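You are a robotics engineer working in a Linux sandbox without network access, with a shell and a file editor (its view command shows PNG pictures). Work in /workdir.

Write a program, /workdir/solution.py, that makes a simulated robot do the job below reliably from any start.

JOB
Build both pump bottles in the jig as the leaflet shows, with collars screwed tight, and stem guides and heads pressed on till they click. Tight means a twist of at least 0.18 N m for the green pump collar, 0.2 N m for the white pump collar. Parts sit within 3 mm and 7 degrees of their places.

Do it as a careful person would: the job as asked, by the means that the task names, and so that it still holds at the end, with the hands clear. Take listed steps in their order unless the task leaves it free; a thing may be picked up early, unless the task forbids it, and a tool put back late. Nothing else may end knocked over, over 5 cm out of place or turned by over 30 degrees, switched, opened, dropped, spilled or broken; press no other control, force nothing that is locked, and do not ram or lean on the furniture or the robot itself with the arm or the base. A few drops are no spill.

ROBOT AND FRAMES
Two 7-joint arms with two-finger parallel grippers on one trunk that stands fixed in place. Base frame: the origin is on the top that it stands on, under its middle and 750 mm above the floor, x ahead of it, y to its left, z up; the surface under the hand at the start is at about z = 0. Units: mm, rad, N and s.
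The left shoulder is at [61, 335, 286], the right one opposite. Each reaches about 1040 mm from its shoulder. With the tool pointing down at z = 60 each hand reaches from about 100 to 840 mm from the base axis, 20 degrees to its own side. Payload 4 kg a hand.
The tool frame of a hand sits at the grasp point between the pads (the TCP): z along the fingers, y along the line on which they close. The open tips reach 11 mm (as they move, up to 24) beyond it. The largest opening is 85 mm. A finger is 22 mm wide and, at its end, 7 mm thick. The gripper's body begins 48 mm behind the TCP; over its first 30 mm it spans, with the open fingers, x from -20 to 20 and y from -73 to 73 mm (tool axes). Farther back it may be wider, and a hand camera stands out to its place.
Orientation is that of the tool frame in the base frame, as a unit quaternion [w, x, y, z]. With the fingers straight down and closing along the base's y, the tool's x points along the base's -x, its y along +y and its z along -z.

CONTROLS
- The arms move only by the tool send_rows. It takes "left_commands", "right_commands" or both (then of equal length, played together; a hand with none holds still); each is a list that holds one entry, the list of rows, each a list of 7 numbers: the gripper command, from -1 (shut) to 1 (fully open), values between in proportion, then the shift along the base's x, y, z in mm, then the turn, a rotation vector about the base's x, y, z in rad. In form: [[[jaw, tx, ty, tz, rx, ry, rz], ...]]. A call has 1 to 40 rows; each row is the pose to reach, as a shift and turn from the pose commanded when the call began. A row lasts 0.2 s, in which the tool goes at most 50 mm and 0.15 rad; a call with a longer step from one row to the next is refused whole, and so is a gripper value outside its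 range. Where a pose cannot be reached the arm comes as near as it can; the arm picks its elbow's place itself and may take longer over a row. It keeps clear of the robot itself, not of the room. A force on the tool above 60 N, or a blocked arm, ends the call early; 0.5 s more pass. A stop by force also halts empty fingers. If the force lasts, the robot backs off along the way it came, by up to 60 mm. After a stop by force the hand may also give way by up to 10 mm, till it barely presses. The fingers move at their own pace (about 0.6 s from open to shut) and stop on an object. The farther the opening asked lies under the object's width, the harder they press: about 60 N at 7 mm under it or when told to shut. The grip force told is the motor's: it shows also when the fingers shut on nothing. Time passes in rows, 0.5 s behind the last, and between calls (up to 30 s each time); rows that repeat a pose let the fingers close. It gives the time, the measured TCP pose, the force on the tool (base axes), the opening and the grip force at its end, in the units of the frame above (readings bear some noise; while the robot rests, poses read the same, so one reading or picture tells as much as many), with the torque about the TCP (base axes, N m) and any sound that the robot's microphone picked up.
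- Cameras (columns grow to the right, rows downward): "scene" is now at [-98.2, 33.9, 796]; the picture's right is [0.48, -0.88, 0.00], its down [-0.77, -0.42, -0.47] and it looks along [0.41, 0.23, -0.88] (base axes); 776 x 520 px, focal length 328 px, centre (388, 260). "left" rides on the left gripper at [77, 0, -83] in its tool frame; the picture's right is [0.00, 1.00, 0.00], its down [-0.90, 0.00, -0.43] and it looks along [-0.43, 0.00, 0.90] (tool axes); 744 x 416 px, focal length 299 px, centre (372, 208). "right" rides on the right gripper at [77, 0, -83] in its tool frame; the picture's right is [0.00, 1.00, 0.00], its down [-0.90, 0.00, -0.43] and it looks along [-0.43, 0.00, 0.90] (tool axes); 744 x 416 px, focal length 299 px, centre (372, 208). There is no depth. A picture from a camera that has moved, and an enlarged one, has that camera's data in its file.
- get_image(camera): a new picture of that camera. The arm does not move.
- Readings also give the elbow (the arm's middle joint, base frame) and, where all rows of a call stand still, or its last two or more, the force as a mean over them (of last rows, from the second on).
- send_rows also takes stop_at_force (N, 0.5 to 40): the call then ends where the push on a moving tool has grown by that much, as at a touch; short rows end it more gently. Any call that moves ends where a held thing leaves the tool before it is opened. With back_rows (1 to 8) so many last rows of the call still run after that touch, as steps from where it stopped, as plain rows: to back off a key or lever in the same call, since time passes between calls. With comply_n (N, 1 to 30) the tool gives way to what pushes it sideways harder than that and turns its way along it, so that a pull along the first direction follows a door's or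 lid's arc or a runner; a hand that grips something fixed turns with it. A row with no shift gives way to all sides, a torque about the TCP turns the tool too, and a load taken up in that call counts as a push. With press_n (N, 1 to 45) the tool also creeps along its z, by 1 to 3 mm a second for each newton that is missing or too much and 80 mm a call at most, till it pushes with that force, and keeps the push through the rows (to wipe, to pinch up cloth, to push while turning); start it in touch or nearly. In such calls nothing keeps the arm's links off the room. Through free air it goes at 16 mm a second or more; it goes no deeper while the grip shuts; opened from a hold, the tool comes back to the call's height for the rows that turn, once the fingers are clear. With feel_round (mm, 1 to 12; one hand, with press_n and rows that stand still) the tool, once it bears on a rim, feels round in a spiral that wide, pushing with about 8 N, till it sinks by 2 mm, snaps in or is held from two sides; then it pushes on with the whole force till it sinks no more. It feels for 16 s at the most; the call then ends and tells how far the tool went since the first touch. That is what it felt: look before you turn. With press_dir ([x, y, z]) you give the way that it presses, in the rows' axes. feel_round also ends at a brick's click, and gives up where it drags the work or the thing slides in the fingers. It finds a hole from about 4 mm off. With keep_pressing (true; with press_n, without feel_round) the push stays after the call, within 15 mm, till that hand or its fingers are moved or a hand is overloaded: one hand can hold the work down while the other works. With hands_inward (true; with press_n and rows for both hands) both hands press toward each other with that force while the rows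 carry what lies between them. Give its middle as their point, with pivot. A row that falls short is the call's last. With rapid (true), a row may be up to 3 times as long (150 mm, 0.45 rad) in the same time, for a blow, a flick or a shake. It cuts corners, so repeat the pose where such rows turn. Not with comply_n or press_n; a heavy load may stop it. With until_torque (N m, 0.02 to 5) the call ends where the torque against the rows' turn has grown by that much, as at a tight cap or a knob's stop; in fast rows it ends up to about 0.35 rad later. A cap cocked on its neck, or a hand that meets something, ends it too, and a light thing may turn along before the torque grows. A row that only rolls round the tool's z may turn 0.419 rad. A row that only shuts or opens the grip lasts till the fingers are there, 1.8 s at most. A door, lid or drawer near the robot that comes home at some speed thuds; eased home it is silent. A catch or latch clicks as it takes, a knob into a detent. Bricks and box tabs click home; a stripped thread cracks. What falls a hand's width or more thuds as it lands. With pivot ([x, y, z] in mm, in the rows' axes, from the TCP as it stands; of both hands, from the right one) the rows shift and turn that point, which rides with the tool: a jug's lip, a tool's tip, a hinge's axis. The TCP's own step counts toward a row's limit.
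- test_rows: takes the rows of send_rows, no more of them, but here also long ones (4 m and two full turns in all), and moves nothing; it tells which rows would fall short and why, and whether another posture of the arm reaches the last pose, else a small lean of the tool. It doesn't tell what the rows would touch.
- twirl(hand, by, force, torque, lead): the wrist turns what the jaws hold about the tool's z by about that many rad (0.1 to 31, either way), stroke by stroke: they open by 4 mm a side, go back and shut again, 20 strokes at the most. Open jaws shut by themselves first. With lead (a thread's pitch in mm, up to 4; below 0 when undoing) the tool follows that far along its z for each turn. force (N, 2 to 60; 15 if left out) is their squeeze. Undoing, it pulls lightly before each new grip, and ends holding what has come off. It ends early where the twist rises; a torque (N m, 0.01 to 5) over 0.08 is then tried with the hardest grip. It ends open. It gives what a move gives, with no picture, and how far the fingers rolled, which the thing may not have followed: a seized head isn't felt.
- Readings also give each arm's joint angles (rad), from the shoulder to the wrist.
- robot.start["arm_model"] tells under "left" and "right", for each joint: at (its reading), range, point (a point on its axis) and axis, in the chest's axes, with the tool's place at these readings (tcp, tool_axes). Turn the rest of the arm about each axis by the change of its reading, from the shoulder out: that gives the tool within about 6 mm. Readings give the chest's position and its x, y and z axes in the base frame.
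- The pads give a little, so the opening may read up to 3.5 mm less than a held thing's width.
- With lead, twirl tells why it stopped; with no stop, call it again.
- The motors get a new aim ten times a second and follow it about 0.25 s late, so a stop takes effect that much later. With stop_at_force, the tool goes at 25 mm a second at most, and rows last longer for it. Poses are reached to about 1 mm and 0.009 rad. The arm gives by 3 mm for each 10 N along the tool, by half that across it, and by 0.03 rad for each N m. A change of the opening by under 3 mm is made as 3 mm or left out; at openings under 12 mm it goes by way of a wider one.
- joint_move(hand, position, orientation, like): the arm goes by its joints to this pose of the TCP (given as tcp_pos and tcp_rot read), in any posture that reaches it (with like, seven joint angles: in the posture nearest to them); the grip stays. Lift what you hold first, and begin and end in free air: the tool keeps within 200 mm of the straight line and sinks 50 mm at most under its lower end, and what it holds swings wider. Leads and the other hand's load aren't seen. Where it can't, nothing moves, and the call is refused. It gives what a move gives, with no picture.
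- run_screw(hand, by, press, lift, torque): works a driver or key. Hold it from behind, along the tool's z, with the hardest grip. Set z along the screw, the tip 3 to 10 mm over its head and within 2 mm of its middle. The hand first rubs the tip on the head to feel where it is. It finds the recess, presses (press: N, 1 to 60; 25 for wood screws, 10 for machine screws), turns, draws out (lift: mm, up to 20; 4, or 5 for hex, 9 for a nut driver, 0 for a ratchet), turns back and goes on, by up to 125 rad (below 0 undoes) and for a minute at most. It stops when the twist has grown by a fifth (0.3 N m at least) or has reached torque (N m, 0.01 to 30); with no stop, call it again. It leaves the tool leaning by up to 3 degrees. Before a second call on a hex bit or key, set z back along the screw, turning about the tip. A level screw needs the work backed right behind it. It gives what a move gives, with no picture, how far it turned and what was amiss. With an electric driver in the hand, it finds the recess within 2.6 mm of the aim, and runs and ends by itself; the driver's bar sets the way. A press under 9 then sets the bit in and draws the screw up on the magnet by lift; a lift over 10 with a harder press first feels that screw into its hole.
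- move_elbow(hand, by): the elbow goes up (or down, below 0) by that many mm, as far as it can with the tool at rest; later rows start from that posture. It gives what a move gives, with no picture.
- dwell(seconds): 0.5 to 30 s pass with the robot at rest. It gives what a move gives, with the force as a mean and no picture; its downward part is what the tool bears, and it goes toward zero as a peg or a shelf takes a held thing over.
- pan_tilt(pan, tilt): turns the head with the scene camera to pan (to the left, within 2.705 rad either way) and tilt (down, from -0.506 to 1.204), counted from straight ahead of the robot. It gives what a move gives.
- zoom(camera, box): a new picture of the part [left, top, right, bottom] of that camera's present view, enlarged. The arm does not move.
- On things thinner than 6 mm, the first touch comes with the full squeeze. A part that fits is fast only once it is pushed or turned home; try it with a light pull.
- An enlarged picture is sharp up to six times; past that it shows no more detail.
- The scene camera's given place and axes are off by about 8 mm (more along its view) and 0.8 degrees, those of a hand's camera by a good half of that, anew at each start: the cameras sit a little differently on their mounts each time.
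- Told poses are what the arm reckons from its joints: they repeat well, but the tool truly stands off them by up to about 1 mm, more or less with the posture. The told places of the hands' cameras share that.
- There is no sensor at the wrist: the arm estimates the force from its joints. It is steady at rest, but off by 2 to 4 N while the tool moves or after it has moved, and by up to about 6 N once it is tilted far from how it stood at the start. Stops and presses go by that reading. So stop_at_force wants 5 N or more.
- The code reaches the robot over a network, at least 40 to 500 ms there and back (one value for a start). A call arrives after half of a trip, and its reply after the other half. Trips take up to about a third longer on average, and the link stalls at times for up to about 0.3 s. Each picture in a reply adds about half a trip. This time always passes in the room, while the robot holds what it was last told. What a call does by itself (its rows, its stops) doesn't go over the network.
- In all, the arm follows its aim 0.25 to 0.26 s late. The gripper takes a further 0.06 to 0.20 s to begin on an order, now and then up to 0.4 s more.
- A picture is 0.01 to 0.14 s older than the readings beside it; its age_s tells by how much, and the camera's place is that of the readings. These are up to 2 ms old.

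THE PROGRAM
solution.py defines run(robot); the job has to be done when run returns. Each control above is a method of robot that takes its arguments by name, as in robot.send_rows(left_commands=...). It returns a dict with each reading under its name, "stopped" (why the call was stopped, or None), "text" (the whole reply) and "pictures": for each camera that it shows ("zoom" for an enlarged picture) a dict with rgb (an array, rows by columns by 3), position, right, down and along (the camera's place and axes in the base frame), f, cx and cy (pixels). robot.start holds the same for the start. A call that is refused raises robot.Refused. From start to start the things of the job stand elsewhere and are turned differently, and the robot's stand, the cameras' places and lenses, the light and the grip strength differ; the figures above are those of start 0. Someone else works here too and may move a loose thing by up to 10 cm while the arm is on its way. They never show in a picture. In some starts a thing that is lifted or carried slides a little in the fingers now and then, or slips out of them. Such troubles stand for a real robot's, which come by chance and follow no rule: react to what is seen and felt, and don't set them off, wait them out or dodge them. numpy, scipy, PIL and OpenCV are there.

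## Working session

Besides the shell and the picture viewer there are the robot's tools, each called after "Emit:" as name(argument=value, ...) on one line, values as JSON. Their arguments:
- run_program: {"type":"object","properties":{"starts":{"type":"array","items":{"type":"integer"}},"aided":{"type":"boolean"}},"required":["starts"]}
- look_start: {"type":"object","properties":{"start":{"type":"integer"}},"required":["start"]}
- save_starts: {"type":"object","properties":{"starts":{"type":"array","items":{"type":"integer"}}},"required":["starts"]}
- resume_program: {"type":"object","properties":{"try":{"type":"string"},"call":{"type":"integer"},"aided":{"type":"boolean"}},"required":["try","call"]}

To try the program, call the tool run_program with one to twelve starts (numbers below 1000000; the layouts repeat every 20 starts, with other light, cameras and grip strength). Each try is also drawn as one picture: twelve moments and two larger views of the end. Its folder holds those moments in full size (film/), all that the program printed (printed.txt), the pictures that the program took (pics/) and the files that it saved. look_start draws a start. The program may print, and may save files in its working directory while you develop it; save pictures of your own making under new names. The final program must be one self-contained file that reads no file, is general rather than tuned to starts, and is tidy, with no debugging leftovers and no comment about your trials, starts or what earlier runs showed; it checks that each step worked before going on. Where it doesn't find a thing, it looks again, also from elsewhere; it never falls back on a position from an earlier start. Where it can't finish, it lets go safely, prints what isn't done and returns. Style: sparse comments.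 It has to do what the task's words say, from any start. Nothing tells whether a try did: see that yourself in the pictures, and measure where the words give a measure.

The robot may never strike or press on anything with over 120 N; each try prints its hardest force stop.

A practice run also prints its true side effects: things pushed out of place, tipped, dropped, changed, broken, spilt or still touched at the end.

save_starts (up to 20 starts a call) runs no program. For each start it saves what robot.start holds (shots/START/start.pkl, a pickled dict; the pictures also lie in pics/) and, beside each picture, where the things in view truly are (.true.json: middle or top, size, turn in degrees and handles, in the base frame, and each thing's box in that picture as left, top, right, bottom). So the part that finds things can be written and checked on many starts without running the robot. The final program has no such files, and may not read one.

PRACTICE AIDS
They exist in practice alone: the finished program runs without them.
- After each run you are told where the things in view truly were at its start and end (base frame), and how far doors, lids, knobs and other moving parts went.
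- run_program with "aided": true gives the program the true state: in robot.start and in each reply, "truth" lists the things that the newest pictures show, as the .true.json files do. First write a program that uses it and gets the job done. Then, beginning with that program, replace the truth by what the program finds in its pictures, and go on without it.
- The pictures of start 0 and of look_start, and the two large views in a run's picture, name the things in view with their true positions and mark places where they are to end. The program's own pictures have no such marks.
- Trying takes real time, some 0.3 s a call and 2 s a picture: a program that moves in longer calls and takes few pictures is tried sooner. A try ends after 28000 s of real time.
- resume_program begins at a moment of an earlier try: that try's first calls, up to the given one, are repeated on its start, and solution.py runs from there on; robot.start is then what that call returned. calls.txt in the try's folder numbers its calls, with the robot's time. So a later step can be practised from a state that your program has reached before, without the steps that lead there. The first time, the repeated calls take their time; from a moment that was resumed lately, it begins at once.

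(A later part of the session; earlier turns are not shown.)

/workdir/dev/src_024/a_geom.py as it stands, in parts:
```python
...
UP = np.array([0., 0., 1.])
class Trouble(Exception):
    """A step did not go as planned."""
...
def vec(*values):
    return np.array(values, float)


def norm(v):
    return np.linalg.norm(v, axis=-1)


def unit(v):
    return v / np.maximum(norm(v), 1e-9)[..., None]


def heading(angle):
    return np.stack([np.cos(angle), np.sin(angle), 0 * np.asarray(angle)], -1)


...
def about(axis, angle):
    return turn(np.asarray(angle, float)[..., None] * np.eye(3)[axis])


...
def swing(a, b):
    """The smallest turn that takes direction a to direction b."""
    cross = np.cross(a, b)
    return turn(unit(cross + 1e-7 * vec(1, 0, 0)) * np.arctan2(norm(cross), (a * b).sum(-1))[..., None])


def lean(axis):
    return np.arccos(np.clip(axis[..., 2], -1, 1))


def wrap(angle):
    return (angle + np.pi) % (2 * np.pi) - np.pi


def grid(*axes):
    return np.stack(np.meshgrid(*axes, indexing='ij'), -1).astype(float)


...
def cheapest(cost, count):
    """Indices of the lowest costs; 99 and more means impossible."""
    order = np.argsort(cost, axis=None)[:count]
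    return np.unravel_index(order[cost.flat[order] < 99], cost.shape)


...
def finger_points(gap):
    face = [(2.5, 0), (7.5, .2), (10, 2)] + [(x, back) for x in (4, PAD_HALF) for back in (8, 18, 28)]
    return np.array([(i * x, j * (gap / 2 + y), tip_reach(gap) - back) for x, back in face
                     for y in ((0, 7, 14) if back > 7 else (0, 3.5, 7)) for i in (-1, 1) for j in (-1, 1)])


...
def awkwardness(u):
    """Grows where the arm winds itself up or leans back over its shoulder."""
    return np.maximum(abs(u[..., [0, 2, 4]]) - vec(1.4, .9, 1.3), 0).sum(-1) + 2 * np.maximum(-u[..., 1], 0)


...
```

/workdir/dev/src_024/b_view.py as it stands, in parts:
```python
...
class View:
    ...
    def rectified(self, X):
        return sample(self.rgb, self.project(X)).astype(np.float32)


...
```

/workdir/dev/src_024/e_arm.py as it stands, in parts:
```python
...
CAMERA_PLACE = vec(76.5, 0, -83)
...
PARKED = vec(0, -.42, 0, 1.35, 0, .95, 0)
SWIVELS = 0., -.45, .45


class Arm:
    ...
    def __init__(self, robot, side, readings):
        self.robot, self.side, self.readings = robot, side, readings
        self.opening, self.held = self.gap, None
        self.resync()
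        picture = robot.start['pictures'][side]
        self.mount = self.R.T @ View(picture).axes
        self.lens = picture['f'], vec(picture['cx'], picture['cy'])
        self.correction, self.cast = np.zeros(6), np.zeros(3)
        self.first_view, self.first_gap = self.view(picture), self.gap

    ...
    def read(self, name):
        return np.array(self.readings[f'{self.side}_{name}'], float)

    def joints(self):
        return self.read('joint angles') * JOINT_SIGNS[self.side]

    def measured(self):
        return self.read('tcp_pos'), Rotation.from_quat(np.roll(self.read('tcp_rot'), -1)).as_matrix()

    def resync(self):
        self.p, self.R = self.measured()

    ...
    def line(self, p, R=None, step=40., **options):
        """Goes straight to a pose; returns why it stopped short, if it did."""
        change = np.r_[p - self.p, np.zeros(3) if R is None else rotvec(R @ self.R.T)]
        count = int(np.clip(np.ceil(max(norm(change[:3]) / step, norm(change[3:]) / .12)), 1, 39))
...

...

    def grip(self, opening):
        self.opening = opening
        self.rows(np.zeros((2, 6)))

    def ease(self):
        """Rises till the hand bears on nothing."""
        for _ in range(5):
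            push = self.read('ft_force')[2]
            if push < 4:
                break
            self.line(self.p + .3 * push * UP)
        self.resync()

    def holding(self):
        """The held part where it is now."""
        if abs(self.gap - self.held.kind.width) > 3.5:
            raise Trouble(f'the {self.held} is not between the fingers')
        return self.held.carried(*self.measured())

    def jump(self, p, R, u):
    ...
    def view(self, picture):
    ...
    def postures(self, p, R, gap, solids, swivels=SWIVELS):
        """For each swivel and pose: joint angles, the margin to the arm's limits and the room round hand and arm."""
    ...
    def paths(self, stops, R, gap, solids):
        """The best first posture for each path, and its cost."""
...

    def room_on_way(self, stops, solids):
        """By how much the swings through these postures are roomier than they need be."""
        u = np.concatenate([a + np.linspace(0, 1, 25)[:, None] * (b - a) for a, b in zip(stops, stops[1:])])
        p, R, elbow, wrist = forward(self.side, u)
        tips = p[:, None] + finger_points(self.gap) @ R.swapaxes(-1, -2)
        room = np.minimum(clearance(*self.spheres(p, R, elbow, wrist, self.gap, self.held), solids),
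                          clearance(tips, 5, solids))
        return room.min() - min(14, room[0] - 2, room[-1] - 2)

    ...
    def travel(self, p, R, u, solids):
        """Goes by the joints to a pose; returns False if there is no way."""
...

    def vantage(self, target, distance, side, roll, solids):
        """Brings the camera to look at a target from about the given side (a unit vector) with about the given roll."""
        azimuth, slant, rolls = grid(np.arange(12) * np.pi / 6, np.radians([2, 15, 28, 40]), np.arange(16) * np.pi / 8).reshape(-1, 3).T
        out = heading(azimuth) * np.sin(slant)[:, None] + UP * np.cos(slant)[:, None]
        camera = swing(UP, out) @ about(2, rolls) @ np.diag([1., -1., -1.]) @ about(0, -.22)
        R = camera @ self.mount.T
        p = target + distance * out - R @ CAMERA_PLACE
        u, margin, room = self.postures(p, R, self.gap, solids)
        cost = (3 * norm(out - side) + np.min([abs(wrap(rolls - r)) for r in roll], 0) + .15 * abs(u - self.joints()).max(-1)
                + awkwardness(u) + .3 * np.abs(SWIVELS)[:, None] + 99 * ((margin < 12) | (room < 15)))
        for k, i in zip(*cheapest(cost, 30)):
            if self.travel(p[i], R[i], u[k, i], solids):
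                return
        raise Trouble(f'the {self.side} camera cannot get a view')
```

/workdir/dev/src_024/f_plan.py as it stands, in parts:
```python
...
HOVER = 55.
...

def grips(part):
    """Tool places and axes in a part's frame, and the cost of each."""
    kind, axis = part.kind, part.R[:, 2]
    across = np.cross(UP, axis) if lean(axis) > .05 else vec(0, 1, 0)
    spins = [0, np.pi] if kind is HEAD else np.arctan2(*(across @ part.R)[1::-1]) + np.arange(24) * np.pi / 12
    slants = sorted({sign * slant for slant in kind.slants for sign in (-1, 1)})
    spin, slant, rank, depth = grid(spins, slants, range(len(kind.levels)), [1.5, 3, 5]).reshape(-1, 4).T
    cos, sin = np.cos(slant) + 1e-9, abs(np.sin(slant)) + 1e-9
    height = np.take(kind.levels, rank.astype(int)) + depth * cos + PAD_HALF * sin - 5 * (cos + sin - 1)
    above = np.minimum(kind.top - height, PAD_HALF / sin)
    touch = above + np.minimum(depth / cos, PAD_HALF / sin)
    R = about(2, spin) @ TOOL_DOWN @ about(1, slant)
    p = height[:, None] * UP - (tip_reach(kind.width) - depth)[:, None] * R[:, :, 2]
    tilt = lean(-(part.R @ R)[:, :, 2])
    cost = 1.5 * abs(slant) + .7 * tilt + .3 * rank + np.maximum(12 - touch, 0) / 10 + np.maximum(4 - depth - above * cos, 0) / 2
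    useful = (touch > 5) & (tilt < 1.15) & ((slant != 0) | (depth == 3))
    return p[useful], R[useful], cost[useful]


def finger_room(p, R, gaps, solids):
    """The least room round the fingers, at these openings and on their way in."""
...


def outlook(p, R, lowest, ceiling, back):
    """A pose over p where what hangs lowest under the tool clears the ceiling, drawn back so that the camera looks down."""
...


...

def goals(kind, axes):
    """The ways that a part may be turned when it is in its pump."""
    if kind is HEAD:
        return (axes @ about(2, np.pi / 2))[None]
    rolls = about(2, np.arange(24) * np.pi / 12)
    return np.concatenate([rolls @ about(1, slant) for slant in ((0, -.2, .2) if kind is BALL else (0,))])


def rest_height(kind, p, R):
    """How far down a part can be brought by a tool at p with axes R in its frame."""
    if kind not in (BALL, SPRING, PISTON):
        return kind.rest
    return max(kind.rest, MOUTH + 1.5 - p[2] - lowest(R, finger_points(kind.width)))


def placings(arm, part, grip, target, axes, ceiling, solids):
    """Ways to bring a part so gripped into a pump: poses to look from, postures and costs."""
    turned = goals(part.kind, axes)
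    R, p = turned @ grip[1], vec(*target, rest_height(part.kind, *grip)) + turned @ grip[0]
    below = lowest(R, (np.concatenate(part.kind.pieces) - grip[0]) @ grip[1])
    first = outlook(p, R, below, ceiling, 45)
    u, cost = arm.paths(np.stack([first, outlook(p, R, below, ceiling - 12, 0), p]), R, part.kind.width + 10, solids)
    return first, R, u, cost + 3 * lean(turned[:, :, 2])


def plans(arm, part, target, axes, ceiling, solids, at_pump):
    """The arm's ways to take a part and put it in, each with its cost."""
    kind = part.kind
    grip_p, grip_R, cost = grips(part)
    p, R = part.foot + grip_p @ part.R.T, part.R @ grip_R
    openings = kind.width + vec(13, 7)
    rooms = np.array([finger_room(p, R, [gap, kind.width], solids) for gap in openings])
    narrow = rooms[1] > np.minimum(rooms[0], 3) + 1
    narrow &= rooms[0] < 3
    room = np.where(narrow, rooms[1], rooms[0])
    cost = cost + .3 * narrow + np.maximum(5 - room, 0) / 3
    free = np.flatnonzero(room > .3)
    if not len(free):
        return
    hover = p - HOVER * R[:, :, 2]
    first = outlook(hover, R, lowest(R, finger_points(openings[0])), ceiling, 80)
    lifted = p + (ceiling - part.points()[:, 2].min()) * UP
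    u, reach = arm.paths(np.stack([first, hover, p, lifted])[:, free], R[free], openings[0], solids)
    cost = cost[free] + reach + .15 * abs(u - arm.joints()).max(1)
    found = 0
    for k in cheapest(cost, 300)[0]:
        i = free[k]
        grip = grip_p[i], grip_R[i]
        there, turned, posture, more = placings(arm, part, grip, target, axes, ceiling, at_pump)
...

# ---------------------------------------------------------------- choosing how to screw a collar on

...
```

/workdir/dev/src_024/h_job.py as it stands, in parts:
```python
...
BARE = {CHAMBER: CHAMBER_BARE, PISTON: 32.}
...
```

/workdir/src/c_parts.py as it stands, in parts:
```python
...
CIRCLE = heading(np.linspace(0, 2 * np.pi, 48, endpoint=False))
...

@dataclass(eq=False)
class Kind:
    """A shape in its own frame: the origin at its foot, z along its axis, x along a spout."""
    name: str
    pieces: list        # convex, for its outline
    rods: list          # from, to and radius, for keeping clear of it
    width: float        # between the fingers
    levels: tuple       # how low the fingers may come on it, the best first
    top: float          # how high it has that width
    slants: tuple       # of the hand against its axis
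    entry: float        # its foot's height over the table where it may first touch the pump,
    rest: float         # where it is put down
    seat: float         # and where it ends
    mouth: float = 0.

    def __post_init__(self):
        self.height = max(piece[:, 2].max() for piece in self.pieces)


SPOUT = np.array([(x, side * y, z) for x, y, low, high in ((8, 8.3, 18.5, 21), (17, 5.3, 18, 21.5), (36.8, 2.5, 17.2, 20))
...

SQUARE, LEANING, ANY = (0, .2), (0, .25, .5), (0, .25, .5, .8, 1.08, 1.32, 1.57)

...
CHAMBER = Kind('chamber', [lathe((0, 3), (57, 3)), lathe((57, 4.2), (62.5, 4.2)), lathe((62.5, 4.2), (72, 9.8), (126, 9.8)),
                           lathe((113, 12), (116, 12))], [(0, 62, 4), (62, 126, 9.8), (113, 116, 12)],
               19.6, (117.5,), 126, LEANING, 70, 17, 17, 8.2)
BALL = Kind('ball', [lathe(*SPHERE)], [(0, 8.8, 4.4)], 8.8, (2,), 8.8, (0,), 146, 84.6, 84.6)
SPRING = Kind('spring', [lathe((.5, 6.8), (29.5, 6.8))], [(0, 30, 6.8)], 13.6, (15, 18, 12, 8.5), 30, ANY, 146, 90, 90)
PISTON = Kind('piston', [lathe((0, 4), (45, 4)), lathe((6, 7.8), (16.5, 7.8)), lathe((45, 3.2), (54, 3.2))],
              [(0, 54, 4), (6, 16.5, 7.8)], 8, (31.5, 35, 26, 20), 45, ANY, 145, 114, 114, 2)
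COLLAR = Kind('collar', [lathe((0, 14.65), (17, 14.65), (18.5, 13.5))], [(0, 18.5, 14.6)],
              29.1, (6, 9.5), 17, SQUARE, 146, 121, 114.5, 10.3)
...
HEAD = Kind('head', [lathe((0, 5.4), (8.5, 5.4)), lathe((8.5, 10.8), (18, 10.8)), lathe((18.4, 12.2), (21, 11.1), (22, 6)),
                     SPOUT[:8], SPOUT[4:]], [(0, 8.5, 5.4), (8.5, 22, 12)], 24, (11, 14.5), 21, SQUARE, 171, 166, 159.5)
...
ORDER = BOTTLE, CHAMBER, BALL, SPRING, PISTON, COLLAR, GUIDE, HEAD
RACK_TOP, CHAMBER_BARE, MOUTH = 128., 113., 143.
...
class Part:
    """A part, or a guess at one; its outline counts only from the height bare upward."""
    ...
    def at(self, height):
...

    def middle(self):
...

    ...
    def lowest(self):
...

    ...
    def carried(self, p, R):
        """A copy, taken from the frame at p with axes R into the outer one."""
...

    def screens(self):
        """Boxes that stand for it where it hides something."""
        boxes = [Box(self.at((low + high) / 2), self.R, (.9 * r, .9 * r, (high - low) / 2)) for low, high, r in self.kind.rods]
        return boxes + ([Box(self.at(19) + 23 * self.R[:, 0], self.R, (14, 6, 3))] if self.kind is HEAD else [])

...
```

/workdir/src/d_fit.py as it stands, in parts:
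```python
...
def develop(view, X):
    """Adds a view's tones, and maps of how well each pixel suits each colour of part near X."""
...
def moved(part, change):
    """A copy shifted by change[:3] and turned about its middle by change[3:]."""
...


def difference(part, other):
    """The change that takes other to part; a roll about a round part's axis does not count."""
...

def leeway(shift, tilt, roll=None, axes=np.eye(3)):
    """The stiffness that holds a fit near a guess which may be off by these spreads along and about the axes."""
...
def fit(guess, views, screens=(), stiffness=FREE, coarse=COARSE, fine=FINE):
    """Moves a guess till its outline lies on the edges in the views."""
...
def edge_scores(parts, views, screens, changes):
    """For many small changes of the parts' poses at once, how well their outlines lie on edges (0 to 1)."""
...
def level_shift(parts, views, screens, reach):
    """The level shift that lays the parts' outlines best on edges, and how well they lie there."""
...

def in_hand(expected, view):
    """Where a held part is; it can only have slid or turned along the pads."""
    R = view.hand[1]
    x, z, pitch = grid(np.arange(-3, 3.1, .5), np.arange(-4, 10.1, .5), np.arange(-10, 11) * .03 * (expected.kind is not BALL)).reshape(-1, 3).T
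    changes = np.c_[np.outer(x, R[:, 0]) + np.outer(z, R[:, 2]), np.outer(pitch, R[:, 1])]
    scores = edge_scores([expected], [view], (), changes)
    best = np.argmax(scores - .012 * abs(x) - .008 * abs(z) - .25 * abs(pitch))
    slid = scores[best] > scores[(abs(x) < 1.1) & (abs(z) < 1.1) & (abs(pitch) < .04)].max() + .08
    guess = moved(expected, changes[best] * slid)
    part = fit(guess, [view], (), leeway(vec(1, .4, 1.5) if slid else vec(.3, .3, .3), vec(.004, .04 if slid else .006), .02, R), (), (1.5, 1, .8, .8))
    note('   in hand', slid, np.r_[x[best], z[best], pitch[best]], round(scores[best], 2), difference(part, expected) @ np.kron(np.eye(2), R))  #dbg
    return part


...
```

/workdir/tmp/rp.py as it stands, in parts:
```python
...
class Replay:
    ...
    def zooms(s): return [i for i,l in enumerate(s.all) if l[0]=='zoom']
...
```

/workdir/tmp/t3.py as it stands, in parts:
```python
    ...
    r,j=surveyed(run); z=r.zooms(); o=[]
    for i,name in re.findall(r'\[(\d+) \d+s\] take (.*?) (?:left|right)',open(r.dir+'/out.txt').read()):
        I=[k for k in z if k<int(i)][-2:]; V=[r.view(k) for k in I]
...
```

```bash
cd /workdir; python3 - <<'E'
p='src/e_arm.py'; s=open(p).read()
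s=s.replace("""        self.opening, self.held = self.gap, None
""","""        self.opening, self.held, self.failed = self.gap, None, []
""")
s=s.replace('''    def grip(self, opening):''','''    def touch(self, p, step):
        """Goes straight on, slowly, till it meets something; returns whether it did."""
        start, R, way = self.p, self.R, unit(p - self.p)
        if not self.line(p, step=step, stop_at_force=7):
            return False
        self.p, self.R = start + way * ((self.p - start) @ way), R
        return True

    def grip(self, opening):''')
s=s.replace('''    def holding(self):
        """The held part where it is now."""
        if abs(self.gap - self.held.kind.width) > 3.5:
            raise Trouble(f'the {self.held} is not between the fingers')
        return self.held.carried(*self.measured())
''','''    def holds(self):
        return self.held is not None and abs(self.gap - self.held.kind.width) < 3.5

    def holding(self):
        """The held part where it is now."""
        if not self.holds():
            raise Trouble(f'the {self.held} is not between the fingers')
        return self.held.carried(*self.measured())

    def hold(self):
        """The tool's place and axes in the held part's frame."""
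        return -self.held.R.T @ self.held.foot, self.held.R.T

    def pose_for(self, foot, axes):
        """The tool's pose that gives the held part this foot and these axes; a round part keeps its roll."""
        R = axes @ self.held.R.T if self.held.kind is HEAD else swing(self.R @ self.held.R[:, 2], axes[:, 2]) @ self.R
        return foot - R @ self.held.foot, R

    def release(self):
        """Lets go of the held part and returns it."""
        self.ease()
        part, self.held = self.holding(), None
        self.grip(part.kind.width + 10)
        return part
''')
s=s.replace('''            self.line(self.p + .3 * push * UP)
        self.resync()
''','''            self.line(self.p + .3 * push * UP)
''')
s=s.replace("return room.min() - min(14, room[0] - 2, room[-1] - 2)","return room.min() - min(14, room[0] - 2, max(room[-1], -6) - 2)")
a=s.index("    def vantage(")
s=s[:a]+'''    def vantage(self, target, distance, side, rolls, solids, slants=(2, 15, 28, 40)):
        """Brings the camera to look at a target from about the given side (a unit vector), with about one of the rolls."""
        azimuths = np.arange(12 if any(slants) else 1) * np.pi / 6
        azimuth, slant, roll = grid(azimuths, np.radians(slants), ALL_ROUND).reshape(-1, 3).T
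        out = heading(azimuth) * np.sin(slant)[:, None] + UP * np.cos(slant)[:, None]
        R = swing(UP, out) @ about(2, roll) @ np.diag([1., -1., -1.]) @ about(0, -.22) @ self.mount.T
        p = target + distance * out - R @ (CAMERA_PLACE + self.mount @ self.correction[:3])
        u, margin, room = self.postures(p, R, self.gap, solids)
        cost = (3 * norm(out - side) + abs(wrap(np.subtract.outer(roll, rolls))).min(1) + .15 * abs(u - self.joints()).max(-1)
                + awkwardness(u) + .3 * np.abs(SWIVELS)[:, None] + 99 * ((margin < 12) | (room < 15)))
        for k, i in zip(*cheapest(cost, 30)):
            if self.travel(p[i], R[i], u[k, i], solids):
                return
        raise Trouble(f'the {self.side} camera cannot get a view')
'''
s=s.replace("SWIVELS = 0., -.45, .45\n","SWIVELS = 0., -.45, .45\nALL_ROUND = np.arange(16) * np.pi / 8\n")
open(p,'w').write(s)

p='src/f_plan.py'; s=open(p).read()
a=s.index("@dataclass"); b=s.index("def grips(")
s=s[:a]+'''@dataclass
class Placing:
    cost: float
    start: tuple        # the pose and posture from which the hand first looks at the place
    foot: np.ndarray    # where the part is put, and its axes there
    axes: np.ndarray


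@dataclass
class Plan:
    cost: float
    arm: Arm
    part: Part
    grip: tuple         # the tool's place and axes in the part's frame
    opening: float
    start: tuple        # the pose and posture from which the hand first looks at the part


'''+s[b:]
s=s.replace("def grips(part):","def grips(part, slants):").replace("for slant in kind.slants for sign","for slant in slants for sign")
a=s.index("def goals("); b=s.index("# ---------------------------------------------------------------- choosing how to screw")
s=s[:a]+'''def rest_height(kind, p, R):
    """How far down a part can be brought by a tool at p with axes R in its frame."""
    if kind not in (BALL, SPRING, PISTON):
        return kind.rest
    return max(kind.rest, MOUTH + 1.5 - p[2] - lowest(R, finger_points(kind.width)))


def into_pump(kind, axis, spout_axes):
    """A goal: for any grip, the feet and axes with which a part may end in a pump, and their costs."""
    slants = (0, -.2, .2) if kind is BALL else (0,)
    turns = np.concatenate([about(2, np.arange(24) * np.pi / 12) @ about(1, slant) for slant in slants])
    turns = spout_axes[None] if kind is HEAD else turns
    return lambda grip: (np.tile(vec(*axis, rest_height(kind, *grip)), (len(turns), 1)), turns, 3 * lean(turns[:, :, 2]))


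def onto_table(kind, spots, costs):
    """A goal: on one of these spots, upright if the part can stand, or else lying."""
    slants = (-np.pi / 2, np.pi / 2) if kind is CHAMBER else (0,)
    spot, slant, roll = grid(range(len(spots)), slants, np.arange(12) * np.pi / 6).reshape(-1, 3).T
    spot = spot.astype(int)

    def goal(grip):
        turns = about(2, roll) @ about(1, slant) @ about(2, np.arctan2(grip[1][0, 1], grip[1][1, 1]))
        feet = spots[spot] - turns[:, :, 2] * vec(1, 1, 0) * kind.height / 2 - lowest(turns, np.concatenate(kind.pieces))[:, None] * UP
        tips = (feet + turns @ grip[0])[:, 2] + lowest(turns @ grip[1], finger_points(kind.width))
        return feet, turns, costs[spot] + 99 * (tips < .5)
    return goal


def placing(arm, kind, grip, goal, ceiling, solids, posture):
    """The best way to bring a part so gripped to a goal, coming from this posture; None if there is none."""
    feet, turns, cost = goal(grip)
    p, R = feet + turns @ grip[0], turns @ grip[1]
    below = lowest(R, (np.concatenate(kind.pieces) - grip[0]) @ grip[1])
    first = outlook(p, R, below, ceiling, 45)
    u, reach = arm.paths(np.stack([first, outlook(p, R, below, ceiling - 12, 0), p]), R, kind.width + 10, solids)
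    cost = cost + reach + .15 * abs(u - posture).max(1)
    for j in cheapest(cost, 1)[0]:
        return Placing(cost[j], (first[j], R[j], u[j]), feet[j], turns[j])


def plans(arm, part, slants, goal, ceiling, solids, at_goal):
    """Some of the arm's best ways to take a part so that it can be brought to a goal."""
    kind = part.kind
    grip_p, grip_R, cost = grips(part, slants)
    p, R = part.foot + grip_p @ part.R.T, part.R @ grip_R
    openings = kind.width + vec(13, 7)
    rooms = np.array([finger_room(p, R, [gap, kind.width], solids) for gap in openings])
    narrow = (rooms[0] < 3) & (rooms[1] > rooms[0] + 1)
    room = np.where(narrow, rooms[1], rooms[0])
    cost = cost + .3 * narrow + np.maximum(5 - room, 0) / 3 + sum(2 * ((R * tried).sum((1, 2)) > 2.7) for tried in arm.failed)
    free = np.flatnonzero(room > .3)
    if not len(free):
        return
    hover = p - HOVER * R[:, :, 2]
    first = outlook(hover, R, lowest(R, finger_points(openings[0])), ceiling, 80)
    lifted = p + (ceiling - part.lowest()) * UP
    u, reach = arm.paths(np.stack([first, hover, p, lifted])[:, free], R[free], openings[0], solids)
    cost = cost[free] + reach + .15 * abs(u - arm.joints()).max(1)
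    found = 0
    for k in cheapest(cost, 300)[0]:
        i = free[k]
        onward = placing(arm, kind, (grip_p[i], grip_R[i]), goal, ceiling, at_goal, u[k])
        if onward:
            yield Plan(cost[k] + onward.cost, arm, part, (grip_p[i], grip_R[i]), openings[int(narrow[i])], (first[i], R[i], u[k]))
            found += 1
            if found == 10:
                return


'''+s[b:]
open(p,'w').write(s)

p='src/c_parts.py'; s=open(p).read()
s=s.replace('''    def screens(self):''','''    def flipped(self):
        return Part(self.kind, self.colour, self.at(self.kind.height), self.R @ about(0, np.pi))

    def screens(self):''')
s=s.replace("SQUARE, LEANING, ANY = (0, .2), (0, .25, .5), (0, .25, .5, .8, 1.08, 1.32, 1.57)","SQUARE, ANY = (0, .2), (0, .25, .5, .8, 1.08, 1.32, 1.57)").replace("126, LEANING,","126, ANY,")
open(p,'w').write(s)

p='src/d_fit.py'; s=open(p).read()
s=s.replace('''def in_hand(''','''def relocated(part, views, screens):
    """Where a part in a pump is seen to be, and how well its outline lies there."""
    ways = np.zeros((1, 6))
    if part.kind is HEAD:
        ways = np.outer(np.arange(-8, 9), vec(0, 0, 0, 0, 0, .04))
    span = np.arange(-3, 3.1, .5)
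    changes = (grid(span, span, np.arange(-3, 6.1, 1.), *[[0]] * 3).reshape(-1, 1, 6) + ways).reshape(-1, 6)
    scores = edge_scores([part], views, screens, changes)
    best = changes[np.argmax(scores - .006 * norm(changes))]
    return fit(moved(part, best), views, screens, leeway(1, .02, .05), ()), scores.max()


def glint(kind, view, axis):
    """How bright the bore is where a ball or a spring would shine in it, against the chamber's rim."""
    def rings(z, *radii):
        return view.rectified(vec(*axis, z) + np.multiply.outer(radii, CIRCLE)).sum(-1)
    inside = rings(89, 3.2, 3.6, 4).mean() if kind is BALL else np.percentile(rings(95, 6.2, 6.6, 7), 40)
    return inside / np.median(rings(MOUTH, 9))


def in_hand(''')
open(p,'w').write(s)
E
cat > tmp/t2.py <<'E'
from tmp.sv import *
for run in sys.argv[1:]:
    r=Replay(run); z=r.zooms(); r.view(z[0]); T=open(r.dir+'/out.txt').read(); o=[]
    for i,name in re.findall(r'\[(\d+) \d+s\] +check (.*?) \[',T):
        kind=[v for k,v in KINDS.items() if name.endswith(k)][0]
        I=[k for k in z if k<int(i)][-3:] ; V=[r.view(k) for k in (I[:2] if kind in (CHAMBER,BALL,SPRING) else I[1:])]
        ax=vec(*map(float,re.findall(r'sight \[.*?\] \S+ \[(.*?)\]',T[:T.index(f'[{i} ',T.index(f'[{i} '))])[-1].split()))
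        if kind in (CHAMBER,BALL,SPRING):
            v=develop(r.view(I[2]),vec(*ax,140)); ch=Part(CHAMBER,'cream',vec(*ax,17),bare=113); sh,sc=level_shift([ch],[v],(),3)
            o.append(f"BORE {name} {glint(BALL,v,ax+sh[:2]):.2f} {glint(SPRING,v,ax+sh[:2]):.2f}")
            if kind is not CHAMBER: continue
        part=Part(kind,name.split()[0] if ' ' in name else 'cream',vec(*ax,kind.rest if kind is COLLAR else kind.seat),about(2,np.pi/2),BARE.get(kind,0))
        for v in V: develop(v,part.middle())
        t=time.time(); seen,score=relocated(part,V,()); d=difference(seen,part)
        nxt=ORDER[min(ORDER.index(kind)+(4 if kind is CHAMBER else 1)-(kind is CHAMBER),7)]
        no=Part(nxt,'white',vec(*ax,nxt.rest if nxt is COLLAR else nxt.seat),about(2,np.pi/2),BARE.get(nxt,0)); ns,nsc=relocated(no,V,())
        o.append(f"{name[-7:]} z{d[2]:.1f} l{lean(seen.R[:,2]):.2f} {score:.2f}"+(f" yaw{d[5]:.3f}" if kind is HEAD else f" (no {nxt.name} {nsc:.2f} z{difference(ns,no)[2]:.0f})"))
    print(run[9:],' | '.join(o),flush=True)
E
export OMP_NUM_THREADS=1 OPENBLAS_NUM_THREADS=1
python3 -m tmp.t2 024_start{19,100,121} > tmp/o1.txt 2>&1 & python3 -m tmp.t2 024_start{15,9,106} > tmp/o2.txt 2>&1; wait; cat tmp/o1.txt tmp/o2.txt
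```

```text
19  bottle z-1.4 l0.01 0.85 (no chamber 0.55 z0) |  bottle z-2.1 l0.00 0.85 (no chamber 0.73 z-3) | BORE chamber 0.19 0.10 | chamber z-0.6 l0.01 0.89 (no piston 0.44 z-1) | BORE chamber 0.19 0.11 | chamber z-1.0 l0.01 0.89 (no piston 0.32 z6) | BORE ball 0.61 0.09 | BORE ball 0.53 0.10 | BORE spring 0.47 0.39 | BORE spring 0.51 0.43 | piston z0.4 l0.01 0.85 (no collar 0.57 z-3) | piston z-2.8 l0.01 0.85 (no collar 0.62 z-1) |  collar z1.6 l0.01 0.92 (no guide 0.59 z-0) |  collar z0.4 l0.01 0.85 (no guide 0.62 z-1) | n guide z-0.6 l0.03 0.67 (no head 0.49 z2) | e guide z0.5 l0.02 0.56 (no head 0.57 z-2) | en head z-0.6 l0.01 0.86 yaw0.008 | te head z-0.9 l0.03 0.70 yaw0.091
100  bottle z-2.5 l0.00 0.85 (no chamber 0.61 z-1)
121  bottle z-2.7 l0.00 0.84 (no chamber 0.56 z-4) |  bottle z-1.7 l0.01 0.85 (no chamber 0.71 z-4) | BORE chamber 0.14 0.07 | chamber z-1.2 l0.01 0.87 (no piston 0.50 z1) | BORE chamber 0.16 0.09 | chamber z-2.1 l0.01 0.88 (no piston 0.46 z-2) | BORE ball 0.53 0.09 | BORE ball 0.44 0.08 | BORE spring 0.40 0.35
15  bottle z-2.0 l0.01 0.86 (no chamber 0.57 z-2) |  bottle z-2.7 l0.00 0.89 (no chamber 0.74 z-2)
9  bottle z-2.4 l0.01 0.88 (no chamber 0.58 z-2) |  bottle z-1.8 l0.01 0.86 (no chamber 0.74 z-3) | BORE chamber 0.16 0.09 | chamber z-1.8 l0.02 0.90 (no piston 0.46 z-3) | BORE chamber 0.16 0.09 | chamber z-1.7 l0.02 0.89 (no piston 0.43 z-3) | BORE ball 0.52 0.09 | BORE ball 0.54 0.09 | BORE spring 0.43 0.34 | BORE spring 0.39 0.30 | piston z-0.2 l0.01 0.88 (no collar 0.55 z-1) | piston z-2.0 l0.01 0.87 (no collar 0.61 z-2) |  collar z-0.0 l0.02 0.90 (no guide 0.64 z2) |  collar z-0.5 l0.02 0.85 (no guide 0.54 z-2)
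106  bottle z-0.2 l0.01 0.74 (no chamber 0.77 z-1) |  bottle z-3.7 l0.01 0.88 (no chamber 0.70 z1) | BORE chamber 0.16 0.10 | chamber z-1.2 l0.00 0.92 (no piston 0.72 z6) | BORE chamber 0.17 0.11 | chamber z-0.9 l0.00 0.90 (no piston 0.62 z4) | BORE ball 0.45 0.09 | BORE ball 0.50 0.10 | BORE spring 0.41 0.39
```

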